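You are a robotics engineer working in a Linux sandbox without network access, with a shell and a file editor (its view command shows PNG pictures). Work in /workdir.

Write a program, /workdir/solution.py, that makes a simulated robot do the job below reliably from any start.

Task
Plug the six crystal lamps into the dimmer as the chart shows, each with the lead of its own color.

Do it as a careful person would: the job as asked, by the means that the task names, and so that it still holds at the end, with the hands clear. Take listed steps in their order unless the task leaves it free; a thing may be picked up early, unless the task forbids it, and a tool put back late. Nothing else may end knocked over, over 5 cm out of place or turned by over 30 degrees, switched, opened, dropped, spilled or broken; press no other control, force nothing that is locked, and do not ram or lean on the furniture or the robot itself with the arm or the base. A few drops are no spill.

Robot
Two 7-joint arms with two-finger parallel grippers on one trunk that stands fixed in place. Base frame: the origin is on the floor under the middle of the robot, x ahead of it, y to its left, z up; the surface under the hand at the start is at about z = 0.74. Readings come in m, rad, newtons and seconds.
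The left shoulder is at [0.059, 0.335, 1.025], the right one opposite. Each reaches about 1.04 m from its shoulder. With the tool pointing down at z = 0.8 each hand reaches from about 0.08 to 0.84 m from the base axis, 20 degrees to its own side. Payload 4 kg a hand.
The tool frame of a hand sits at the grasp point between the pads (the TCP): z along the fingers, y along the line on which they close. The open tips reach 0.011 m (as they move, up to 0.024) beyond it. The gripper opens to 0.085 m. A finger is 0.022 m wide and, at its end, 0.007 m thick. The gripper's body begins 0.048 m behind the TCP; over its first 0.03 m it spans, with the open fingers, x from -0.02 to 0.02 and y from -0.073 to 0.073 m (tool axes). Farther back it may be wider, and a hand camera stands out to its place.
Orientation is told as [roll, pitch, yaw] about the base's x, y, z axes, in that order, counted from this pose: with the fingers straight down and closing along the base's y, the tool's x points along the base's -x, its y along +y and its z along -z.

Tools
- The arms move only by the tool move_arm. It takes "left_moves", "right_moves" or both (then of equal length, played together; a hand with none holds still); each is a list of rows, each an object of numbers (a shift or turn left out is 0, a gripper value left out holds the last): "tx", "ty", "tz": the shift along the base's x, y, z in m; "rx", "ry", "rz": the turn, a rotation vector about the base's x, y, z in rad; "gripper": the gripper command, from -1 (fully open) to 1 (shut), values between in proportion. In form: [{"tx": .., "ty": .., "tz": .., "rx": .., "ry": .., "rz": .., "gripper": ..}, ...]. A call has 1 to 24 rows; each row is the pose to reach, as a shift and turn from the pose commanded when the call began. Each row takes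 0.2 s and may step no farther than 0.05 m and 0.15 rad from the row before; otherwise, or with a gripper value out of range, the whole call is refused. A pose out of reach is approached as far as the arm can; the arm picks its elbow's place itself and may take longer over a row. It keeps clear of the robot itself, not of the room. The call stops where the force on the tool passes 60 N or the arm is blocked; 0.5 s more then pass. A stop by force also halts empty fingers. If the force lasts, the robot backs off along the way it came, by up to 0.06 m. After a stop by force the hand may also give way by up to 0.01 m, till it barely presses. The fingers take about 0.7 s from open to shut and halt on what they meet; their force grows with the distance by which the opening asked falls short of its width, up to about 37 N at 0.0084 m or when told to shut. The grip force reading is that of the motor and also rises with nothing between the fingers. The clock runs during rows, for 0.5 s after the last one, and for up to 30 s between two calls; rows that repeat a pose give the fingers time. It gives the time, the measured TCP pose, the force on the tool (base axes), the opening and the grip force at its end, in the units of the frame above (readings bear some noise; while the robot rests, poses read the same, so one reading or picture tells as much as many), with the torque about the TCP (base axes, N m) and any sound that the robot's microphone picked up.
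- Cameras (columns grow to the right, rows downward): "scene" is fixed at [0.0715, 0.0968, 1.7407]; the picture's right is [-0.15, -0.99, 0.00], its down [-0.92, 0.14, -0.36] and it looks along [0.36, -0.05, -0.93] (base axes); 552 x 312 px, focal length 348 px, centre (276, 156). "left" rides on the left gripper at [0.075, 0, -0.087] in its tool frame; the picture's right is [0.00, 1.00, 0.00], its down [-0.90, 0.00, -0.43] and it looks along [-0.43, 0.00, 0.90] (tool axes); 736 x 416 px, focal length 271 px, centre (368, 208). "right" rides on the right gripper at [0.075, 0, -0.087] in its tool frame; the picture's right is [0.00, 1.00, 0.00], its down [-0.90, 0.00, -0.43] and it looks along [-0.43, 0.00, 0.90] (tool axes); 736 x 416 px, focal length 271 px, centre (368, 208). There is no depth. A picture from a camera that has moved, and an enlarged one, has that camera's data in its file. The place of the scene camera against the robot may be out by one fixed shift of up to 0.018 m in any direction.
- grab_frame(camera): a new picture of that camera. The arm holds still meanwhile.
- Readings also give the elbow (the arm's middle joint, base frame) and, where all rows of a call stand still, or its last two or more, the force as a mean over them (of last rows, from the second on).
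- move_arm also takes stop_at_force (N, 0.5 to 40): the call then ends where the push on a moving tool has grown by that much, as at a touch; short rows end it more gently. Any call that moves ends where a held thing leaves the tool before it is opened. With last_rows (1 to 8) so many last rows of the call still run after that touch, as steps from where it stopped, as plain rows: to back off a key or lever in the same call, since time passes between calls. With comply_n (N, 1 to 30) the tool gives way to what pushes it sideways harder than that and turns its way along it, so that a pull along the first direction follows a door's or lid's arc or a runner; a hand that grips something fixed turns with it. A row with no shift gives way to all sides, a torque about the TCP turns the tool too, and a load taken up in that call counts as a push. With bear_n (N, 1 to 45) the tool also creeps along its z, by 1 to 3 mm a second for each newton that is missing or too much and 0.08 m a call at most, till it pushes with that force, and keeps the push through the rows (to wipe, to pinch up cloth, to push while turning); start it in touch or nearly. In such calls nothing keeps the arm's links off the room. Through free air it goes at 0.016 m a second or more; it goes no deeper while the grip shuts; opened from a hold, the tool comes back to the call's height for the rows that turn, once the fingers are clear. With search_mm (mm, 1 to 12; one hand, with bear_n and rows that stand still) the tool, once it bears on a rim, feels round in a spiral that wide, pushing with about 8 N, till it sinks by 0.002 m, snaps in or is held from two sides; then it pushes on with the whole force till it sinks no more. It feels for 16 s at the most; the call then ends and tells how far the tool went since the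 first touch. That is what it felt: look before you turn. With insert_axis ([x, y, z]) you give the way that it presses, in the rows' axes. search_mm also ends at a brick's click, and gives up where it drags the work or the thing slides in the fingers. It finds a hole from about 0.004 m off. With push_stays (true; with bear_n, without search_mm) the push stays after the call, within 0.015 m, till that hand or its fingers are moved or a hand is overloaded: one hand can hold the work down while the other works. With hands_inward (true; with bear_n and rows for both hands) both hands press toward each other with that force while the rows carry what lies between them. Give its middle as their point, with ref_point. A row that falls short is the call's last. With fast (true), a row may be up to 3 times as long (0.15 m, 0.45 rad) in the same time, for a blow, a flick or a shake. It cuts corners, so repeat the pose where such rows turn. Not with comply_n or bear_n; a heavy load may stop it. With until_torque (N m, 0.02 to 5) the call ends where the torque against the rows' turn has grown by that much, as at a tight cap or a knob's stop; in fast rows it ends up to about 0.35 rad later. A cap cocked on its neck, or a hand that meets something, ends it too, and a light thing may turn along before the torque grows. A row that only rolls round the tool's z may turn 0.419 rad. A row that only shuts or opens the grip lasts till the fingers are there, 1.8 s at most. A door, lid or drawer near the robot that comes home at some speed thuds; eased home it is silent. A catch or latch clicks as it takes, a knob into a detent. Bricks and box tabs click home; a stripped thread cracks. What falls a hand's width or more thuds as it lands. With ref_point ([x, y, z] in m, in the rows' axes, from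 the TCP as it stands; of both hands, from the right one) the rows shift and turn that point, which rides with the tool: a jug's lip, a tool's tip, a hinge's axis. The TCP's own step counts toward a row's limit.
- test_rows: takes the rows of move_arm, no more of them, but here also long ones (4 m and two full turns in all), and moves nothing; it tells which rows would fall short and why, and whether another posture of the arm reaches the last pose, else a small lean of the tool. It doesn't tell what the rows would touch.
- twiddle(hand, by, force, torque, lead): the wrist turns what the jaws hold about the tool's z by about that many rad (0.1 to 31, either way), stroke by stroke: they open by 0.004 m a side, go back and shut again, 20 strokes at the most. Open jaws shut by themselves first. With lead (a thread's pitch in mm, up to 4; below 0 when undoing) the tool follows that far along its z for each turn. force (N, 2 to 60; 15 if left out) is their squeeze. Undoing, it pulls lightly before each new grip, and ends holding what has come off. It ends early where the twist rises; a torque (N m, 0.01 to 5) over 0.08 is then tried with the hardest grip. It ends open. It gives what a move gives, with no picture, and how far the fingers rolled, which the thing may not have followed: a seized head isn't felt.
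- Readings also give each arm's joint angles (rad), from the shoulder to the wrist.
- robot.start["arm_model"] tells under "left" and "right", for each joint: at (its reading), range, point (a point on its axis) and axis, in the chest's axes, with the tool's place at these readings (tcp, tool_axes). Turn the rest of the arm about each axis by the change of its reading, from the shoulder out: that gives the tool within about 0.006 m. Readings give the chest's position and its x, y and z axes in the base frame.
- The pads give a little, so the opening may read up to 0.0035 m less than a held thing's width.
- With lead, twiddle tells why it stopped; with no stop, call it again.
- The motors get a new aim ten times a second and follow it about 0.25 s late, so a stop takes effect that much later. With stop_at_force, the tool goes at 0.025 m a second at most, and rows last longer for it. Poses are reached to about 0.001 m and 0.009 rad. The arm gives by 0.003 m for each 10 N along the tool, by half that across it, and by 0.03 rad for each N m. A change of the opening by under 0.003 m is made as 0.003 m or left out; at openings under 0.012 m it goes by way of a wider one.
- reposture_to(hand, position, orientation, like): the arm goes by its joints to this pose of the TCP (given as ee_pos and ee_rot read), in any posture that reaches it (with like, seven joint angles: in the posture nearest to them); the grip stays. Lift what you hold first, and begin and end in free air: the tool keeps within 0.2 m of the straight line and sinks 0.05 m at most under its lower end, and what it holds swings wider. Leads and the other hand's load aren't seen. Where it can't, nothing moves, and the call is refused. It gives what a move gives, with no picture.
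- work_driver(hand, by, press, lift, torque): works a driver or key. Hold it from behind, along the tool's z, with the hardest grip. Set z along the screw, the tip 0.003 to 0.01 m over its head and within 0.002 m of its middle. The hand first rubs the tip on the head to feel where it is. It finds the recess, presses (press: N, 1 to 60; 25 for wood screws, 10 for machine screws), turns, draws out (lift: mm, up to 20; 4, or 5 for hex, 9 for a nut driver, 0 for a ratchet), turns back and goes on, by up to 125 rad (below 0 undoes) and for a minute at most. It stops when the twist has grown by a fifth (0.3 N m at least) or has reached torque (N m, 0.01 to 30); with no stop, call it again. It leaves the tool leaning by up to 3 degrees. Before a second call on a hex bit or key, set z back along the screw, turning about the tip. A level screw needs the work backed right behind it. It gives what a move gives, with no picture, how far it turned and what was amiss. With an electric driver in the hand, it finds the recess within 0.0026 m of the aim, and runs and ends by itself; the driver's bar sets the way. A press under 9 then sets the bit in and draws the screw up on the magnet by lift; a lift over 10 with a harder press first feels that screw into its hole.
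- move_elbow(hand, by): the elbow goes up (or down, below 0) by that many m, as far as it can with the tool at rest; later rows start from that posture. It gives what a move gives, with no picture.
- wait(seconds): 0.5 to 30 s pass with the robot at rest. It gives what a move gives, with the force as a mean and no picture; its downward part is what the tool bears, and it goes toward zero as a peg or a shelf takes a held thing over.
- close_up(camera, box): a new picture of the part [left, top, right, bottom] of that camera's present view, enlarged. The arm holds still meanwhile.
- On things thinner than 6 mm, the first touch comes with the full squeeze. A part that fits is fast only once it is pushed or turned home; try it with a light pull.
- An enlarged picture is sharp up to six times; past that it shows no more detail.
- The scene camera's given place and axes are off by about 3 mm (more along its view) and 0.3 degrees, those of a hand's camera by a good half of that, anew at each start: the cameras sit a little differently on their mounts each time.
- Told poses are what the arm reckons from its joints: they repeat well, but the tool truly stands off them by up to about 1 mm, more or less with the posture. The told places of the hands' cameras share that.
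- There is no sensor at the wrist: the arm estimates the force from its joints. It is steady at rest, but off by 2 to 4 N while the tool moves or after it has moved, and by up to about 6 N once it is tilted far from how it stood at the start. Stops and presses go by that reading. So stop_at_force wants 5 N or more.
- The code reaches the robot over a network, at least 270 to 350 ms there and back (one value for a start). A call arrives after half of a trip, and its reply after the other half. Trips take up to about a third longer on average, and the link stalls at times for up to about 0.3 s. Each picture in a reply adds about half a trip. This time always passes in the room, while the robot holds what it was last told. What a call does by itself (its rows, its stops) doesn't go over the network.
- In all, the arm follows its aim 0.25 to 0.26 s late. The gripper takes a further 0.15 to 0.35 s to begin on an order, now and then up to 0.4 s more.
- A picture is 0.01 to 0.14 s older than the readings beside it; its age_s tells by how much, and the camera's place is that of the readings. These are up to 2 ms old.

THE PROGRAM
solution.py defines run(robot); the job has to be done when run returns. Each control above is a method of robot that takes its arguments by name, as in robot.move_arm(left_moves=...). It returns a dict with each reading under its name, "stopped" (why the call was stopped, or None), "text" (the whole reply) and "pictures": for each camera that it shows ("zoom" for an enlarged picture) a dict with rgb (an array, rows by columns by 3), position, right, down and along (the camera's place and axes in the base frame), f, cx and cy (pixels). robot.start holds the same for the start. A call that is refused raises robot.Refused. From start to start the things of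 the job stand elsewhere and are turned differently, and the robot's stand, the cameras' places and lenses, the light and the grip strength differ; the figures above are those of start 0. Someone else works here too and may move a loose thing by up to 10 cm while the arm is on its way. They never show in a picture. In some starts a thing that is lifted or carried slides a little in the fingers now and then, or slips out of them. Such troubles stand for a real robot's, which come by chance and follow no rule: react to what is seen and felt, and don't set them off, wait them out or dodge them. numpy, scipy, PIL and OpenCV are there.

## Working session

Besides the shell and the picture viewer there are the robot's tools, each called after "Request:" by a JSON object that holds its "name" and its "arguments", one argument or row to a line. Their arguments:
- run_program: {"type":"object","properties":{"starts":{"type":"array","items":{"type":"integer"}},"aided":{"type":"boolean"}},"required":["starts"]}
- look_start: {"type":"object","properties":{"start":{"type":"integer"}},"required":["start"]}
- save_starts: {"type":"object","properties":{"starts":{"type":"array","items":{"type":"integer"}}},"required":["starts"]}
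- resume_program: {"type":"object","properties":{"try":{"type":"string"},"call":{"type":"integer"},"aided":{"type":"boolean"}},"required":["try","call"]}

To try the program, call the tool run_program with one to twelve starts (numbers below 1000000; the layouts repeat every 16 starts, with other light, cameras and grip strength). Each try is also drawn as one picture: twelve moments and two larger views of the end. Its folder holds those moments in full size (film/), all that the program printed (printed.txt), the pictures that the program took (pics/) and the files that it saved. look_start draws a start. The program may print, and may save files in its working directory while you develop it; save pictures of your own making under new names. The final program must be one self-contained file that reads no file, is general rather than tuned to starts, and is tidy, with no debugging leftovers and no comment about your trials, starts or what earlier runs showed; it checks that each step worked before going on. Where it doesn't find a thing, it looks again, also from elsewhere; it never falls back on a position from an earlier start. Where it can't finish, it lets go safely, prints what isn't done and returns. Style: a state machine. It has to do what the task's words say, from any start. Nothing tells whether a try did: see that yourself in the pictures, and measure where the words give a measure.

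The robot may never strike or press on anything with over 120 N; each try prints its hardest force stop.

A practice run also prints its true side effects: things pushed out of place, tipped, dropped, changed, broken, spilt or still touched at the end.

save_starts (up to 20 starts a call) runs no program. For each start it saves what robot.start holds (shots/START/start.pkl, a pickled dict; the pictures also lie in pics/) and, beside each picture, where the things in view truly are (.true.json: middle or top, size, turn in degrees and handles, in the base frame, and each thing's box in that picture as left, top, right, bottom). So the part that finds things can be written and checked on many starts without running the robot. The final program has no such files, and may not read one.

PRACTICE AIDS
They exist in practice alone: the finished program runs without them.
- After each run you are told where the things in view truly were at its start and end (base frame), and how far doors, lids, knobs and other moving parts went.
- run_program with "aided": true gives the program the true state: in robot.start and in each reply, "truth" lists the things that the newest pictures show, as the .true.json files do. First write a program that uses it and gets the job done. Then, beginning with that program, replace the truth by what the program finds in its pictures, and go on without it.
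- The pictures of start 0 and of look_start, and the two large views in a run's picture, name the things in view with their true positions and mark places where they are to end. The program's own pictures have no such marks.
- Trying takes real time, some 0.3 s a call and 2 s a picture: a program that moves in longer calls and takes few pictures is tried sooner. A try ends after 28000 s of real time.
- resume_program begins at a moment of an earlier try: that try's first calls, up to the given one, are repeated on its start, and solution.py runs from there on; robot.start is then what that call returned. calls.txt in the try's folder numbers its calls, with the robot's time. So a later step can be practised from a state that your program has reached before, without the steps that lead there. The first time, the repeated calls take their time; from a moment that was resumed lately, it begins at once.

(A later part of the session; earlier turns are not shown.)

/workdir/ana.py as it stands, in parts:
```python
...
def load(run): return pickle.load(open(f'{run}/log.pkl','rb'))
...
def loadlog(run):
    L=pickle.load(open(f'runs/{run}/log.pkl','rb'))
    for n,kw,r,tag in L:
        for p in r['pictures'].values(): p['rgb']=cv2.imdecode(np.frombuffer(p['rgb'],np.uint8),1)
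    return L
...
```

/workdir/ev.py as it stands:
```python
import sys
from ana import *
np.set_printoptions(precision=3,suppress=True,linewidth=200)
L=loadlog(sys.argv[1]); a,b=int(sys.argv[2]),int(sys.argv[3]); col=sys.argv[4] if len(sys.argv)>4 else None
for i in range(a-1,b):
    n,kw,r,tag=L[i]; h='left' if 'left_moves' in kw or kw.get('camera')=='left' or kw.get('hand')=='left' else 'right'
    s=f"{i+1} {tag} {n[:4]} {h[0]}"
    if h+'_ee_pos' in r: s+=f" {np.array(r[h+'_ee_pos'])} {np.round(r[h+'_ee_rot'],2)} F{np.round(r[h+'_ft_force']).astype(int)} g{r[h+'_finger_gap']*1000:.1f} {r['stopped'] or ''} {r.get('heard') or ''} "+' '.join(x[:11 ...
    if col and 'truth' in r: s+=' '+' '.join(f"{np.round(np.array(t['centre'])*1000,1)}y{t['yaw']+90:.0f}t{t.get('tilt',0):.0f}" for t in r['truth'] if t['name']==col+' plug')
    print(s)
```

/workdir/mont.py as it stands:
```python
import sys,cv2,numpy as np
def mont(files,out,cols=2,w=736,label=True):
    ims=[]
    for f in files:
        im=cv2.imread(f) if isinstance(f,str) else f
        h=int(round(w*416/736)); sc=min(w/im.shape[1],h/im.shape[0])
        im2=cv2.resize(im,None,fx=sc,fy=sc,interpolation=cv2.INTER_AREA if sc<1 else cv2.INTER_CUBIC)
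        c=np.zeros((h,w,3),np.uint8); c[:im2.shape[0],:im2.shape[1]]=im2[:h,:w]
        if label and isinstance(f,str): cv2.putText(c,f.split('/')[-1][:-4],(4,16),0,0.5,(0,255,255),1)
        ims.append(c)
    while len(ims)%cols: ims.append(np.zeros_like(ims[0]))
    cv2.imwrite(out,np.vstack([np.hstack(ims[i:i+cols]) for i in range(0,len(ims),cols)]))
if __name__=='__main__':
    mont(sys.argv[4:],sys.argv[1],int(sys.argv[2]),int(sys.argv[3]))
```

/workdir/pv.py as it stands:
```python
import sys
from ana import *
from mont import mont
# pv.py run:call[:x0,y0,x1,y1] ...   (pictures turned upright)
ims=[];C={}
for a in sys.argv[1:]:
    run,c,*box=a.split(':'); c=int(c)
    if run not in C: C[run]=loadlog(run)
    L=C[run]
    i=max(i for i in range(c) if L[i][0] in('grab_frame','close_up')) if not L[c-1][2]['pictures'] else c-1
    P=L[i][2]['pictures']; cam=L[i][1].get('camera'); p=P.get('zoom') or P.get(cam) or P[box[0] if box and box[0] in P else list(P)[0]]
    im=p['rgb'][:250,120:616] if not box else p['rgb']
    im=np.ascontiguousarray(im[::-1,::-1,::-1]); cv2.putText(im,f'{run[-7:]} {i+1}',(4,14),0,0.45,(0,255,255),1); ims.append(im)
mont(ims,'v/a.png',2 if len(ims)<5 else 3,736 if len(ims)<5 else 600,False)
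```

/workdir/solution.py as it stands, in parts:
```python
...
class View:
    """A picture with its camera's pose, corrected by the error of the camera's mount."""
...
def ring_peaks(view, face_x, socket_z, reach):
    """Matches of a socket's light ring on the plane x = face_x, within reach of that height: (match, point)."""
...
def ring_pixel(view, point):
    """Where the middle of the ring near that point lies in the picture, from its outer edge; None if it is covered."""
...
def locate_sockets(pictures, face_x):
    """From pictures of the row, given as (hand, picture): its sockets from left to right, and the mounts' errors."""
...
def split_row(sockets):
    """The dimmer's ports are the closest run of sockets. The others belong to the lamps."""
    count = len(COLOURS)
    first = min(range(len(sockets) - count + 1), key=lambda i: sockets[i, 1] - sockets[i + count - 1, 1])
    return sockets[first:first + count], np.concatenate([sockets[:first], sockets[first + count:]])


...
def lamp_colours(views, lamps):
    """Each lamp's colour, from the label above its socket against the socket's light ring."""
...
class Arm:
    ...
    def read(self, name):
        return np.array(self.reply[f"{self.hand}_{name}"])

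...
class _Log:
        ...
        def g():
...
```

Request:
{"name": "run_program", "arguments": {
  "starts": [1,4,5,6,7,8],
  "aided": true
}}

```text
start 1: the program ran to its end; ended at 966 s after 536 calls; force stops 0; side effects: none; picture: runs/018_start1/film.png
truly, at the start (base frame, m): yellow lead middle [0.332, 0.317, 0.743]; yellow plug middle [0.45, 0.308, 0.746], turned -111.0 degrees; yellow plug middle [0.425, 0.244, 0.746], turned -111.0 degrees; purple lead middle [0.286, 0.19, 0.743]; purple plug middle [0.403, 0.178, 0.746], turned -112.0 degrees; purple plug middle [0.377, 0.115, 0.746], turned -112.0 degrees; pink lead middle [0.265, -0.059, 0.744]; pink plug middle [0.383, -0.057, 0.746], turned -105.0 degrees; pink plug middle [0.363, -0.127, 0.747], turned -107.0 degrees; green lead middle [0.333, -0.134, 0.743]; green plug middle [0.446, -0.18, 0.746], turned -96.0 degrees; green plug middle [0.443, -0.111, 0.746], turned -104.0 degrees; white lead middle [0.295, -0.285, 0.743]; white plug middle [0.409, -0.315, 0.746], turned -88.0 degrees; white plug middle [0.407, -0.247, 0.746], turned -88.0 degrees; blue lead middle [0.302, -0.442, 0.743]
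truly, at the end (base frame, m): yellow lead middle [0.399, 0.064, 0.755]; yellow plug middle [0.483, 0.205, 0.77], turned -89.0 degrees; yellow plug middle [0.484, -0.076, 0.77], turned -90.0 degrees; purple lead middle [0.4, 0.163, 0.752]; purple plug middle [0.484, 0.305, 0.77], turned -90.0 degrees; purple plug middle [0.484, 0.023, 0.77], turned -90.0 degrees; pink lead middle [0.384, -0.113, 0.751]; pink plug middle [0.484, -0.01, 0.77], turned -90.0 degrees; pink plug middle [0.484, -0.225, 0.77], turned -90.0 degrees; green lead middle [0.385, -0.008, 0.754]; green plug middle [0.484, -0.109, 0.77], turned -90.0 degrees; green plug middle [0.484, 0.105, 0.77], turned -90.0 degrees; white lead middle [0.407, -0.268, 0.756]; white plug middle [0.484, -0.425, 0.77], turned -90.0 degrees; white plug middle [0.483, -0.142, 0.769], turned -89.0 degrees; blue lead middle [0.406, -0.19, 0.755]

start 4: the program ran to its end; ended at 883 s after 452 calls; force stops 0; side effects: none; picture: runs/018_start4/film.png
truly, at the start (base frame, m): yellow lead middle [0.285, 0.327, 0.743]; yellow plug middle [0.403, 0.335, 0.746], turned -103.0 degrees; yellow plug middle [0.388, 0.269, 0.746], turned -103.0 degrees; purple lead middle [0.374, 0.209, 0.743]; purple plug middle [0.48, 0.26, 0.746], turned -81.0 degrees; purple plug middle [0.491, 0.193, 0.746], turned -81.0 degrees; pink lead middle [0.39, -0.002, 0.743]; pink plug middle [0.468, 0.087, 0.746], turned -58.0 degrees; pink plug middle [0.504, 0.029, 0.746], turned -58.0 degrees; green lead middle [0.365, -0.13, 0.743]; green plug middle [0.481, -0.113, 0.746], turned -65.0 degrees; green plug middle [0.453, -0.051, 0.746], turned -65.0 degrees; white lead middle [0.361, -0.187, 0.744]; white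 plug middle [0.476, -0.219, 0.746], turned -87.0 degrees; white plug middle [0.473, -0.151, 0.747], turned -89.0 degrees; blue lead middle [0.333, -0.329, 0.743]
truly, at the end (base frame, m): yellow lead middle [0.449, 0.112, 0.756]; yellow plug middle [0.533, 0.255, 0.77], turned -89.0 degrees; yellow plug middle [0.534, -0.026, 0.77], turned -90.0 degrees; purple lead middle [0.45, 0.213, 0.753]; purple plug middle [0.533, 0.355, 0.77], turned -89.0 degrees; purple plug middle [0.534, 0.073, 0.77], turned -90.0 degrees; pink lead middle [0.442, -0.053, 0.754]; pink plug middle [0.534, 0.04, 0.77], turned -90.0 degrees; pink plug middle [0.534, -0.175, 0.77], turned -91.0 degrees; green lead middle [0.449, 0.017, 0.752]; green plug middle [0.534, -0.059, 0.77], turned -90.0 degrees; green plug middle [0.534, 0.155, 0.77], turned -89.0 degrees; white lead middle [0.453, -0.224, 0.754]; white plug middle [0.534, -0.375, 0.77], turned -90.0 degrees; white plug middle [0.534, -0.092, 0.77], turned -90.0 degrees; blue lead middle [0.459, -0.156, 0.759]

start 5: the program ran to its end; ended at 928 s after 511 calls; force stops 0; side effects: none; picture: runs/018_start5/film.png
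truly, at the start (base frame, m): yellow lead middle [0.393, 0.306, 0.743]; yellow plug middle [0.505, 0.343, 0.746], turned -89.0 degrees; yellow plug middle [0.507, 0.275, 0.746], turned -89.0 degrees; purple lead middle [0.318, 0.11, 0.744]; purple plug middle [0.404, 0.192, 0.746], turned -63.0 degrees; purple plug middle [0.434, 0.132, 0.746], turned -65.0 degrees; pink lead middle [0.321, 0.056, 0.744]; pink plug middle [0.439, 0.056, 0.746], turned -105.0 degrees; pink plug middle [0.419, -0.009, 0.746], turned -106.0 degrees; green lead middle [0.386, 0.001, 0.743]; green plug middle [0.494, -0.047, 0.746], turned -97.0 degrees; green plug middle [0.502, 0.02, 0.746], turned -97.0 degrees; white lead middle [0.36, -0.21, 0.743]; white plug middle [0.476, -0.192, 0.746], turned -65.0 degrees; white plug middle [0.447, -0.131, 0.746], turned -65.0 degrees; blue lead middle [0.339, -0.37, 0.743]
truly, at the end (base frame, m): yellow lead middle [0.451, 0.115, 0.755]; yellow plug middle [0.534, 0.255, 0.77], turned -90.0 degrees; yellow plug middle [0.534, -0.027, 0.77], turned -89.0 degrees; purple lead middle [0.452, 0.205, 0.751]; purple plug middle [0.533, 0.355, 0.769], turned -90.0 degrees; purple plug middle [0.534, 0.073, 0.77], turned -90.0 degrees; pink lead middle [0.433, -0.069, 0.753]; pink plug middle [0.534, 0.039, 0.77], turned -89.0 degrees; pink plug middle [0.533, -0.175, 0.769], turned -89.0 degrees; green lead middle [0.436, 0.038, 0.751]; green plug middle [0.533, -0.059, 0.769], turned -90.0 degrees; green plug middle [0.533, 0.155, 0.77], turned -89.0 degrees; white lead middle [0.453, -0.225, 0.754]; white plug middle [0.534, -0.375, 0.77], turned -90.0 degrees; white plug middle [0.534, -0.093, 0.77], turned -89.0 degrees; blue lead middle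 [0.46, -0.157, 0.758]

start 6: the program ran to its end; ended at 911 s after 492 calls; force stops 0; side effects: none; picture: runs/018_start6/film.png
truly, at the start (base frame, m): yellow lead middle [0.356, 0.232, 0.743]; yellow plug middle [0.431, 0.322, 0.746], turned -56.0 degrees; yellow plug middle [0.469, 0.266, 0.746], turned -58.0 degrees; purple lead middle [0.348, 0.16, 0.745]; purple plug middle [0.456, 0.209, 0.746], turned -82.0 degrees; purple plug middle [0.463, 0.142, 0.747], turned -80.0 degrees; pink lead middle [0.388, 0.081, 0.744]; pink plug middle [0.504, 0.062, 0.746], turned -117.0 degrees; pink plug middle [0.474, 0.001, 0.746], turned -117.0 degrees; green lead middle [0.382, -0.124, 0.743]; green plug middle [0.489, -0.173, 0.746], turned -98.0 degrees; green plug middle [0.499, -0.106, 0.746], turned -98.0 degrees; white lead middle [0.265, -0.119, 0.742]; white plug middle [0.357, -0.192, 0.746], turned -111.0 degrees; white plug middle [0.382, -0.129, 0.747], turned -111.0 degrees; blue lead middle [0.333, -0.443, 0.743]
truly, at the end (base frame, m): yellow lead middle [0.449, 0.063, 0.758]; yellow plug middle [0.534, 0.205, 0.77], turned -90.0 degrees; yellow plug middle [0.534, -0.077, 0.77], turned -89.0 degrees; purple lead middle [0.466, 0.144, 0.752]; purple plug middle [0.534, 0.305, 0.77], turned -90.0 degrees; purple plug middle [0.534, 0.022, 0.77], turned -88.0 degrees; pink lead middle [0.447, -0.091, 0.755]; pink plug middle [0.533, -0.01, 0.769], turned -92.0 degrees; pink plug middle [0.534, -0.225, 0.77], turned -90.0 degrees; green lead middle [0.434, -0.003, 0.753]; green plug middle [0.533, -0.11, 0.769], turned -90.0 degrees; green plug middle [0.534, 0.105, 0.769], turned -90.0 degrees; white lead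 middle [0.449, -0.283, 0.755]; white plug middle [0.534, -0.425, 0.77], turned -90.0 degrees; white plug middle [0.534, -0.143, 0.77], turned -90.0 degrees; blue lead middle [0.449, -0.184, 0.754]

start 7: the program ran to its end; ended at 1113 s after 596 calls; force stops 0; side effects: none; picture: runs/018_start7/film.png
truly, at the start (base frame, m): yellow lead middle [0.296, 0.265, 0.743]; yellow plug middle [0.395, 0.33, 0.746], turned -74.0 degrees; yellow plug middle [0.414, 0.265, 0.746], turned -74.0 degrees; purple lead middle [0.278, 0.142, 0.743]; purple plug middle [0.387, 0.185, 0.746], turned -84.0 degrees; purple plug middle [0.393, 0.119, 0.746], turned -89.0 degrees; pink lead middle [0.343, 0.118, 0.743]; pink plug middle [0.46, 0.123, 0.746], turned -104.0 degrees; pink plug middle [0.443, 0.057, 0.746], turned -103.0 degrees; green lead middle [0.349, -0.028, 0.743]; green plug middle [0.458, -0.073, 0.746], turned -96.0 degrees; green plug middle [0.465, -0.005, 0.746], turned -96.0 degrees; white lead middle [0.294, -0.212, 0.743]; white plug middle [0.411, -0.226, 0.746], turned -80.0 degrees; white plug middle [0.399, -0.159, 0.746], turned -80.0 degrees; blue lead middle [0.373, -0.314, 0.743]
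truly, at the end (base frame, m): yellow lead middle [0.449, 0.116, 0.753]; yellow plug middle [0.534, 0.255, 0.77], turned -90.0 degrees; yellow plug middle [0.534, -0.026, 0.769], turned -90.0 degrees; purple lead middle [0.45, 0.213, 0.755]; purple plug middle [0.533, 0.355, 0.77], turned -90.0 degrees; purple plug middle [0.534, 0.073, 0.77], turned -91.0 degrees; pink lead middle [0.438, -0.05, 0.754]; pink plug middle [0.533, 0.04, 0.769], turned -90.0 degrees; pink plug middle [0.533, -0.175, 0.769], turned -89.0 degrees; green lead middle [0.433, 0.05, 0.754]; green plug middle [0.534, -0.059, 0.77], turned -90.0 degrees; green plug middle [0.534, 0.155, 0.77], turned -90.0 degrees; white lead middle [0.45, -0.234, 0.753]; white plug middle [0.534, -0.375, 0.77], turned -90.0 degrees; white plug middle [0.534, -0.093, 0.77], turned -89.0 degrees; blue lead middle [0.476, -0.134, 0.767]

start 8: the program ran to its end; ended at 132 s after 88 calls; force stops 0; side effects: none; picture: runs/018_start8/film.png
truly, at the start (base frame, m): yellow lead middle [0.348, 0.347, 0.743]; yellow plug middle [0.46, 0.382, 0.746], turned -89.0 degrees; yellow plug middle [0.461, 0.314, 0.746], turned -89.0 degrees; purple lead middle [0.304, 0.081, 0.743]; purple plug middle [0.409, 0.136, 0.746], turned -79.0 degrees; purple plug middle [0.422, 0.069, 0.746], turned -79.0 degrees; pink lead middle [0.384, 0.103, 0.748]; pink plug middle [0.498, 0.111, 0.746], turned -102.0 degrees; pink plug middle [0.484, 0.044, 0.746], turned -102.0 degrees; green lead middle [0.343, -0.05, 0.743]; green plug middle [0.45, -0.1, 0.746], turned -99.0 degrees; green plug middle [0.46, -0.033, 0.746], turned -99.0 degrees; white lead middle [0.309, -0.142, 0.743]; white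 plug middle [0.396, -0.222, 0.746], turned -116.0 degrees; white plug middle [0.426, -0.16, 0.746], turned -116.0 degrees; blue lead middle [0.329, -0.322, 0.743]
truly, at the end (base frame, m): yellow lead middle [0.348, 0.347, 0.743]; yellow plug middle [0.46, 0.382, 0.746], turned -89.0 degrees; yellow plug middle [0.461, 0.314, 0.746], turned -89.0 degrees; purple lead middle [0.304, 0.081, 0.743]; purple plug middle [0.409, 0.136, 0.746], turned -79.0 degrees; purple plug middle [0.422, 0.069, 0.746], turned -79.0 degrees; pink lead middle [0.384, 0.103, 0.748]; pink plug middle [0.498, 0.111, 0.746], turned -102.0 degrees; pink plug middle [0.484, 0.044, 0.746], turned -102.0 degrees; green lead middle [0.343, -0.05, 0.743]; green plug middle [0.45, -0.1, 0.746], turned -99.0 degrees; green plug middle [0.46, -0.033, 0.746], turned -99.0 degrees; white lead middle [0.309, -0.142, 0.743]; white plug middle [0.396, -0.222, 0.746], turned -116.0 degrees; white plug middle [0.426, -0.16, 0.746], turned -116.0 degrees; blue lead middle [0.329, -0.322, 0.743]
Nothing is plugged in: the sockets or the chart could not be made out.
```

```bash
cd /workdir
python3 tr.py 018_ | cut -c1-260; python3 tr.py -v 018_start8
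```

```text
== runs/018_start1 calls 536 t 965 done 12 F 0.4961 mid -0.060
129 green-p R (-0.031,-0.193) y-0.9 m0.08 ap1 y-0.9 m0.06 TOW@138
190 purple-l L (-0.090,0.174) y0.5 m0.13 ap1 y0.6 m0.09 TOW@198
271 white-l R (-0.085,-0.313) y-0.7 m0.13 ap1 y-0.7 m0.08 TOW@279
284 green-p R (-0.029,-0.198) y-1.0 m0.07 ap1 y-1.0 m0.06 TOW@292
320 green-p R (-0.057,-0.156) y-1.0 m0.08 ap1 y-1.0 m0.05 g@328 STOP TOW@332
338 white-l R (-0.081,-0.311) y-1.0 m0.11 ap1 y-1.1 m0.09 TOW@346
352 white-l R (-0.084,-0.303) y-1.0 m0.10 ap1 y-1.0 m0.08 TOW@360
388 green-p R (-0.102,-0.160) y-1.0 m0.11 ap1 y-1.0 m0.11 g@396 STOP TOW@400
check@428  firm: 1.1 0.9 1.2 1.2 0.5 0.5 0.6 0.7 0.1 0.6 0.7 0.8
== runs/018_start4 calls 452 t 882 done 12 F 0.5464 mid -0.009
171 white-l R (-0.068,-0.218) y-0.2 m0.07 ap1 y-0.2 m0.06 g@179 13.3 ERR[carry@185: the right arm was stopped] RECOVER@185
189 pink-p L (-0.077,0.089) y0.5 m0.07 ap1 y0.5 m0.10 TOW@197
203 pink-p L (-0.109,0.084) y0.8 m0.07 ap1 y0.9 m0.08 TOW@211
check@344  firm: 0.2 0.5 0.2 0.4 0.5 -0.1 1.4 1.1 1.3 1.3 1.2 1.1
== runs/018_start5 calls 511 t 928 done 12 F 0.5460 mid -0.010
220 white-l R (-0.069,-0.190) y0.1 m0.08 ap1 y0.1 m0.08 g@228 13.2 ERR[carry@234: the right arm was stopped] RECOVER@234
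238 pink-p L (-0.081,0.134) y1.0 m0.10 ap1 y1.0 m0.07 TOW@246
252 pink-p L (-0.093,0.112) y1.1 m0.07 ap1 y1.1 m0.07 TOW@260
266 white-l R (-0.078,-0.236) y-0.3 m0.09 ap1 y-0.4 m0.07 g@274 13.2 ERR[carry@280: the right arm was stopped] RECOVER@280
306 white-l R (-0.080,-0.245) y-0.3 m0.09 ap1 y-0.3 m0.07 g@314 13.2 ERR[carry@320: the right arm was stopped] RECOVER@320
324 pink-p L (-0.116,0.059) y1.1 m0.11 ap1 y1.2 m0.08 TOW@332
check@403  firm: 0.5 1.1 0.9 1.0 1.5 0.4 1.0 0.9 0.8 0.6 1.5 2.1
== runs/018_start6 calls 492 t 911 done 12 F 0.5470 mid -0.060
95 white-p R (-0.132,-0.049) y0.1 m0.09 ap1 y0.1 m0.12 TOW@103
173 white-p R (-0.171,-0.055) y0.1 m0.08 ap1 y0.1 m0.15 TOW@181
253 purple-p L (-0.061,0.006) y0.6 m0.05 ap1 y0.7 m0.07 TOW@261
267 purple-p L (-0.075,-0.002) y0.6 m0.05 ap1 y0.7 m0.08 TOW@276
282 purple-p L (-0.080,-0.006) y0.7 m0.05 ap1 y0.8 m0.07 TOW@290
check@384  firm: 0.7 0.7 0.8 0.7 -0.5 0.1 0.1 -0.7 0.1 0.3 -0.1 0.1
== runs/018_start7 calls 596 t 1113 done 12 F 0.5464 mid -0.010
154 green-l L (-0.076,-0.002) y-0.0 m0.06 ap1 y-0.1 m0.04 g@162 STOP
188 green-l L (-0.075,-0.003) y-0.0 m0.06 ap1 y-0.0 m0.04 g@196 STOP TOW@200
206 purple-p L (-0.087,0.015) y-0.1 m0.09 ap1 y0.0 m0.07 TOW@214
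264 green-l L (-0.119,-0.008) y0.1 m0.06 ap1 y0.1 m0.04 g@272 STOP TOW@276
282 purple-p L (-0.128,-0.012) y-0.3 m0.07 ap1 y-0.3 m0.06 TOW@290
318 purple-p L (-0.163,0.004) y-0.2 m0.07 ap1 y-0.2 m0.11 TOW@326
375 green-l L (-0.146,-0.011) y0.4 m0.08 ap1 y0.4 m0.06 g@383 13.2 ERR[carry@389: the left arm was stopped] RECOVER@389
393 green-l L (-0.108,0.038) y0.3 m0.06 ap1 y0.2 m0.05 TOW@401
407 green-l L (-0.145,0.005) y0.1 m0.11 ap1 y0.1 m0.05 TOW@415
421 green-l L (-0.170,0.000) y0.2 m0.19 ap1 y0.2 m0.11 TOW@429
434 green-l L (-0.164,-0.001) y0.4 m0.15 ap1 y0.4 m0.08 g@442 13.2 ERR[carry@448: the left arm was stopped] RECOVER@448
452 green-l L (-0.150,0.004) y0.4 m0.11 ap1 y0.3 m0.12 TOW@460
check@488  firm: 0.7 0.7 1.0 0.6 0.3 0.6 0.7 0.9 0.9 0.6 1.2 1.1
== runs/018_start8 calls 88 t 132 done 0 F 0.5500 mid -0.010
== runs/018_start8 calls 88 t 132 done 0 F 0.5500 mid -0.010
 find_row:6 measure_row:82
```

```bash
cd /workdir && ls -l --time-style=full-iso runs/018_start*/{solution.py,trace.pkl} | awk '{print $7,$9}' | cut -c1-8,19-; python3 ev.py 018_start4 183 187 | cut -c1-200; python3 ev.py 018_start5 233 235 | cut -c1-200; python3 ev.py 018_start5 279 281 | cut -c1-130;  python3 ev.py 018_start7 388 390 | cut -c1-130; python3 ev.py 018_start7 447 449 | cut -c1-130; for a in "1 139 143" "1 280 284" "1 339 351" "6 262 266" "7 163 165"; do set -- $a; python3 ev.py 018_start$1 $2 $3 | grep -E "tow|grasp" | cut -c1-110; done;  python3 pv.py 018_start1:138 018_start1:279 018_start1:328 018_start5:228 018_start5:246 018_start6:103 018_start6:261 018_start7:162 018_start7:442
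```

```text
00:29:24 runs/018_start1/solution.py
00:51:20 runs/018_start1/trace.pkl
00:29:16 runs/018_start4/solution.py
00:50:08 runs/018_start4/trace.pkl
00:29:16 runs/018_start5/solution.py
00:53:54 runs/018_start5/trace.pkl
00:29:15 runs/018_start6/solution.py
00:50:56 runs/018_start6/trace.pkl
00:29:24 runs/018_start7/solution.py
00:57:18 runs/018_start7/trace.pkl
00:29:16 runs/018_start8/solution.py
00:30:47 runs/018_start8/trace.pkl
183 grasp move r [ 0.471 -0.218  0.8  ] [-0.   -0.1  -0.18] F[ 2 -1 -1] g13.3   
184 carry move r [ 0.461 -0.218  0.833] [-0.   -0.1  -0.18] F[ 2  0 -3] g13.3   
185 carry move r [ 0.464 -0.284  0.834] [ 0.01 -0.11 -0.1 ] F[ 3  3 -3] g12.7 stopped in row 5 (right hand): the force on the tool changed by as much as was asked; the commanded pose now lies on the r
186 recover move r [ 0.461 -0.245  0.833] [ 0.   -0.1  -0.09] F[ 1 -1 -2] g12.7   
187 recover move r [ 0.461 -0.246  0.77 ] [ 0.   -0.1  -0.09] F[1 0 2] g12.7   
233 carry move r [ 0.459 -0.189  0.833] [-0.   -0.1   0.09] F[ 3 -1  0] g13.2   
234 carry move r [ 0.461 -0.271  0.832] [ 0.   -0.1   0.04] F[ 5  4 -2] g12.9 stopped in row 6 (right hand): the force on the tool changed by as much as was asked; the commanded pose now lies on the r
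235 recover move r [ 0.459 -0.232  0.833] [ 0.   -0.1   0.04] F[1 0 0] g12.9   
279 carry move r [ 0.459 -0.233  0.832] [-0.   -0.11 -0.36] F[ 2 -1  1] g13.2   
280 carry move r [ 0.462 -0.28   0.832] [ 0.01 -0.11 -0.22] F[ 7  2 -1] g12.9 stopped in row 3 (right hand): the force on the tool
281 recover move r [ 0.46  -0.241  0.832] [ 0.   -0.1  -0.23] F[1 0 0] g12.9   
388 carry move l [ 0.394 -0.016  0.833] [-0.   -0.1   0.41] F[-1  0  0] g13.2   
389 carry move l [0.432 0.071 0.834] [-0.01 -0.11  0.2 ] F[ 2 -2  0] g13.2 stopped in row 6 (left hand): the force on the tool cha
390 recover move l [0.431 0.032 0.834] [-0.01 -0.11  0.19] F[-1  1  1] g13.2   
447 carry move l [ 0.377 -0.006  0.835] [-0.01 -0.1   0.37] F[ 3 -2 -1] g13.2   
448 carry move l [0.387 0.004 0.836] [-0.02 -0.11  0.33] F[ 3 -4 -1] g13.2 stopped in row 2 (left hand): the force on the tool cha
449 recover move l [ 0.386 -0.003  0.835] [-0.01 -0.11  0.33] F[-2  1  1] g13.2   
139 tow move r [ 0.448 -0.171  0.788] [ 0.   -0.1  -0.93] F[-1  0  0] g23.9   
140 tow move r [ 0.448 -0.171  0.768] [ 0.   -0.1  -0.93] F[1 0 1] g23.9   
141 tow move r [ 0.448 -0.17   0.769] [ 0.   -0.1  -0.93] F[0 0 2] g0.0   
142 tow move r [ 0.448 -0.171  0.768] [ 0.   -0.1  -0.93] F[ 0  0 -1] g22.9   
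143 tow move r [ 0.447 -0.171  0.803] [ 0.   -0.1  -0.93] F[1 1 0] g22.9   
280 tow move r [ 0.39  -0.295  0.788] [ 0.   -0.1  -0.65] F[2 0 0] g23.9   
281 tow move r [ 0.388 -0.296  0.768] [ 0.   -0.1  -0.65] F[ 2 -1  0] g23.9   
282 tow move r [ 0.388 -0.295  0.769] [ 0.   -0.1  -0.65] F[2 0 0] g0.0   
283 tow move r [ 0.388 -0.296  0.769] [ 0.   -0.1  -0.65] F[ 2  0 -1] g22.9   
284 tow move r [ 0.388 -0.296  0.803] [ 0.   -0.1  -0.65] F[ 2 -1  0] g22.9   
347 tow move r [ 0.363 -0.23   0.786] [ 0.   -0.1  -0.92] F[ 2  1 -1] g23.9   
348 tow move r [ 0.362 -0.229  0.765] [-0.   -0.1  -0.91] F[ 2  0 -2] g23.9   
349 tow move r [ 0.362 -0.229  0.765] [-0.   -0.1  -0.91] F[ 2  0 -2] g2.3   
350 tow move r [ 0.357 -0.222  0.766] [-0.   -0.11 -0.91] F[ 4 -2 -1] g2.3 stopped in row 3 (right hand): the 
351 tow move r [ 0.354 -0.221  0.766] [-0.   -0.1  -0.91] F[1 0 0] g23.7   
262 tow move l [ 0.399 -0.022  0.786] [ 0.   -0.1  -0.35] F[ 0  2 -1] g24.2   
263 tow move l [ 0.401 -0.022  0.765] [ 0.   -0.1  -0.35] F[-2  2 -1] g24.2   
264 tow move l [ 0.402 -0.021  0.765] [ 0.   -0.1  -0.35] F[-2  2 -1] g2.7   
265 tow move l [ 0.372 -0.011  0.768] [ 0.   -0.11 -0.34] F[ 3  2 -2] g2.7 stopped in row 6 (left hand): the f
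266 tow move l [ 0.372 -0.01   0.767] [ 0.   -0.1  -0.34] F[ 3  1 -1] g25.0   
163 grasp move l [ 0.465 -0.004  0.789] [-0.   -0.1  -0.05] F[-3  0  2] g22.9   
164 grasp move l [ 0.464 -0.004  0.777] [ 0.   -0.1  -0.06] F[-1  1  3] g23.1 stopped in row 1 (left hand): th
165 grasp move l [ 0.464 -0.005  0.777] [-0.   -0.1  -0.06] F[-1  1  2] g23.1   
```

View /workdir/v/a.png

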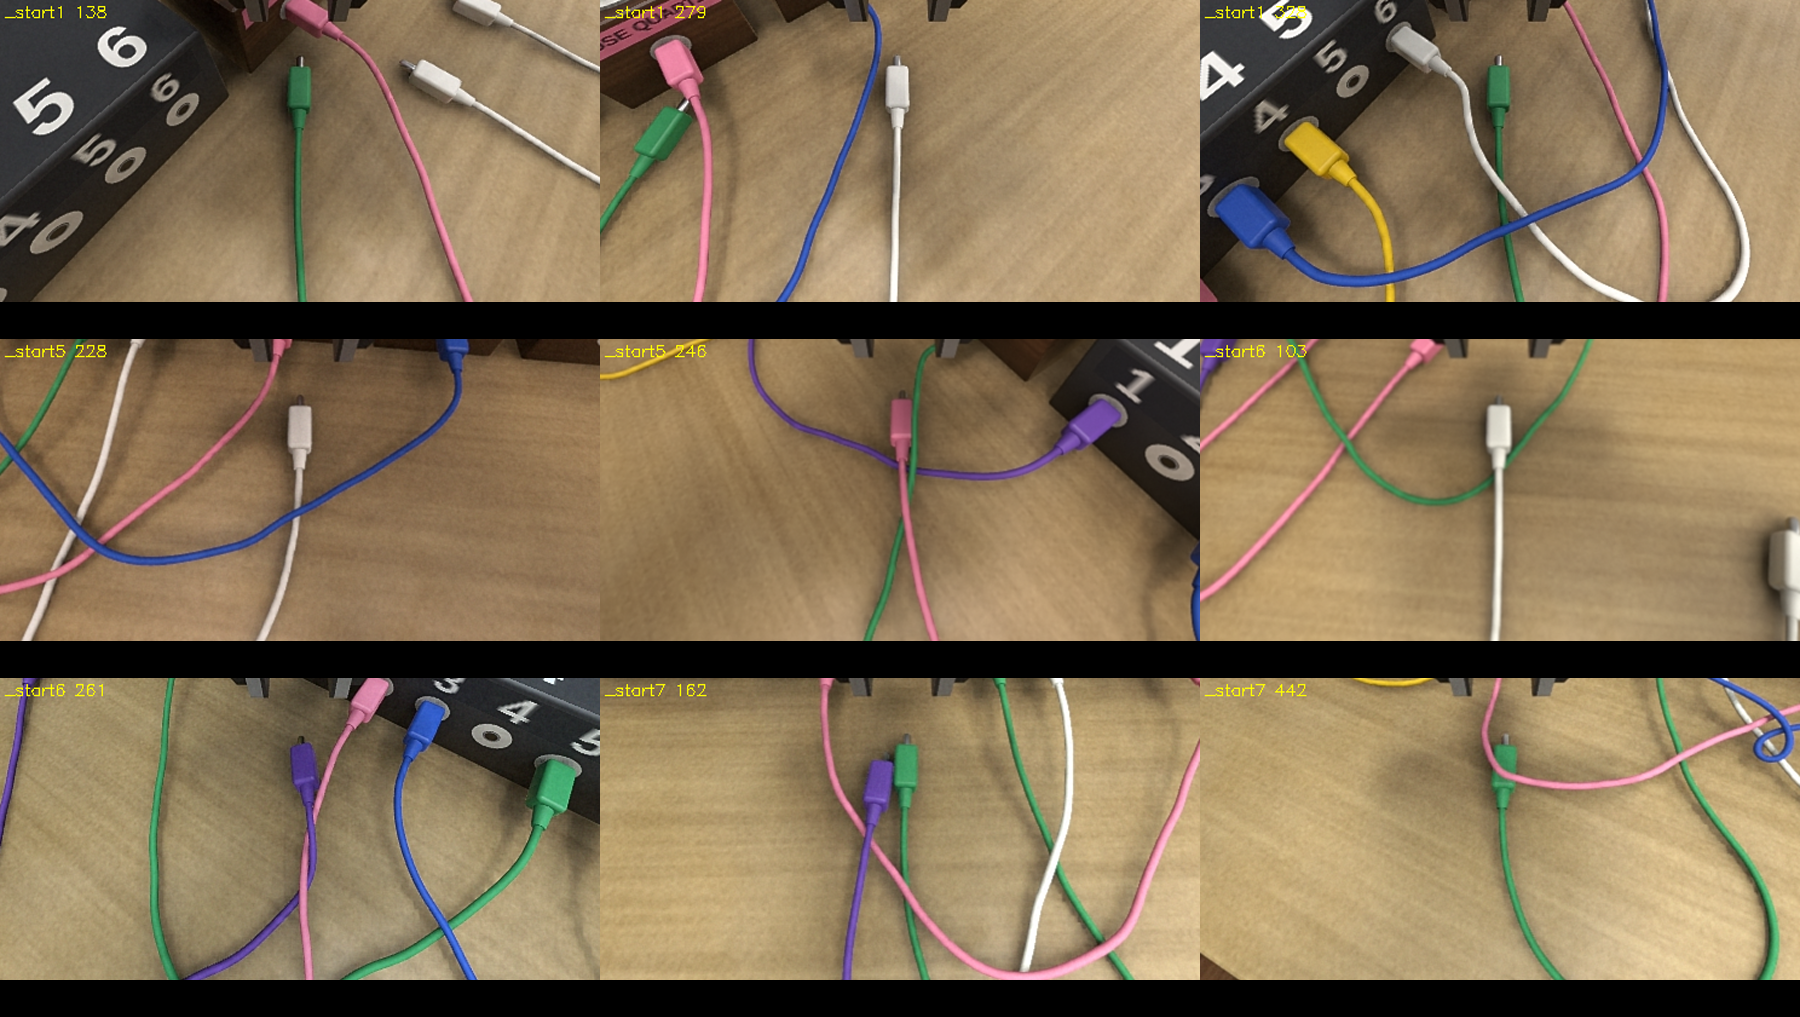

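```bash
cd /workdir && cat > t_tow.py <<'E'
import sys,pickle,glob,numpy as np
out=[]
for run in sorted(sum((glob.glob(f'runs/{a}*') for a in sys.argv[1:]),[])):
    T=pickle.load(open(f'{run}/trace.pkl','rb')); L=pickle.load(open(f'{run}/log.pkl','rb'))
    for t in T:
        if t['state']=='tow' and t['n1']>t['n0']:
            h=t['hand']; C=L[t['n0']:t['n1']]; g=[(i,r) for i,(_,kw,r,_) in enumerate(C) if kw.get(h+'_moves')==[{'gripper':1.0}]]
            d=np.linalg.norm(t['grip'][2]-t['plug'][2])
            out.append((round(d*1000), '%.1f/%.0f%s'%(g[0][1][h+'_finger_gap']*1000,1000*np.linalg.norm(np.array(C[-1][2][h+'_ee_pos'])[:2]-g[0][1][h+'_ee_pos'][:2]),'!' if any(c[2]['stopped'] for c in C[g[0][0]:]) else '') if g else 'STOP'))
print(sorted(out))
E
python3 t_tow.py 017 018
cat > t_sv.py <<'E'
import sys,pickle
from ana import *
exec(open('solution.py').read().split('# ---------------- dev')[0])
np.set_printoptions(precision=3,suppress=True,linewidth=200)
run=sys.argv[1]; L=loadlog(run); T=pickle.load(open(f'runs/{run}/trace.pkl','rb')); F=T[0]['F']; t=T[1]
P=[(kw['camera'],r['pictures'][kw['camera']]) for n,kw,r,tag in L[t['n0']:t['n1']] if n=='grab_frame'][:12]
for h,p in P:
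    v=View(p); print(h[0],' '.join('%.3f:%.2f%s'%(pt[1],m,'' if ring_pixel(v,pt) is not None else 'x') for m,pt in ring_peaks(v,F,0.77,0.012)))
m=locate_sockets(P,F); print(m is not None)
if m: print(m[1], lamp_colours([View(p,m[1][h]) for h,p in P],split_row(m[0])[1]))
E
python3 t_sv.py 018_start8
```

```text
[(26, '0.0/0'), (26, '0.0/0'), (26, '0.0/1'), (26, '6.6/36'), (26, '7.2/50'), (26, '7.3/50'), (26, '7.7/50'), (35, '2.1/50'), (35, '2.3/50'), (35, '2.4/29!'), (35, '2.7/5!'), (35, '2.7/8!'), (39, '1.1/60'), (39, '2.3/50'), (39, '2.5/60'), (47, '2.1/60'), (47, '2.9/48'), (51, '1.9/62'), (51, '2.3/43!'), (51, '2.4/42!'), (67, '2.4/51'), (71, '1.5/49'), (71, '2.3/50'), (75, '2.4/50'), (79, '2.0/50'), (88, '2.7/31!'), (93, '1.6/60'), (94, '2.0/60'), (95, '0.9/50'), (95, '2.0/50'), (95, '2.3/10!'), (95, '2.9/50'), (95, '3.6/6!')]
r -0.376:0.96 -0.275:0.96 -0.175:0.96 -0.092:0.93 -0.059:0.94 -0.026:0.94 0.006:0.94 0.040:0.94 0.073:0.94 0.155:0.95
r -0.276:0.95 -0.175:0.94 -0.093:0.93 -0.059:0.93 -0.026:0.94 0.006:0.92 0.040:0.93 0.073:0.93 0.155:0.93
r -0.378:0.96 -0.277:0.74x -0.177:0.95 -0.094:0.93 -0.061:0.92 -0.027:0.92 0.006:0.92
r -0.274:0.94 -0.174:0.94 -0.091:0.94 -0.058:0.87x 0.007:0.89x 0.040:0.95 0.073:0.95 0.155:0.96 0.254:0.95x 0.353:0.94x
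r -0.375:0.96 -0.275:0.95 -0.175:0.95 -0.093:0.94 -0.060:0.94 -0.027:0.94 0.006:0.94 0.038:0.94
r -0.375:0.95 -0.275:0.95 -0.175:0.94 -0.094:0.93
l -0.193:0.77 -0.105:0.89 -0.070:0.92 -0.035:0.95 0.000:0.95 0.034:0.95 0.070:0.96 0.156:0.97 0.260:0.97 0.363:0.96
l -0.186:0.95 -0.098:0.94 -0.063:0.94 -0.028:0.95 0.006:0.94 0.042:0.94 0.076:0.95 0.162:0.96 0.266:0.96
l -0.032:0.93 0.003:0.93 0.038:0.93 0.073:0.94 0.161:0.96 0.266:0.86x 0.371:0.96
l -0.432:0.87x -0.318:0.88x -0.207:0.92x -0.116:0.93 -0.080:0.93 -0.044:0.93 0.027:0.91x 0.062:0.95 0.150:0.96 0.256:0.96
l -0.083:0.92 -0.047:0.94 -0.012:0.94 0.023:0.94 0.059:0.94 0.146:0.96 0.252:0.97 0.357:0.97
l 0.051:0.91 0.141:0.94 0.250:0.95 0.356:0.95
False
```

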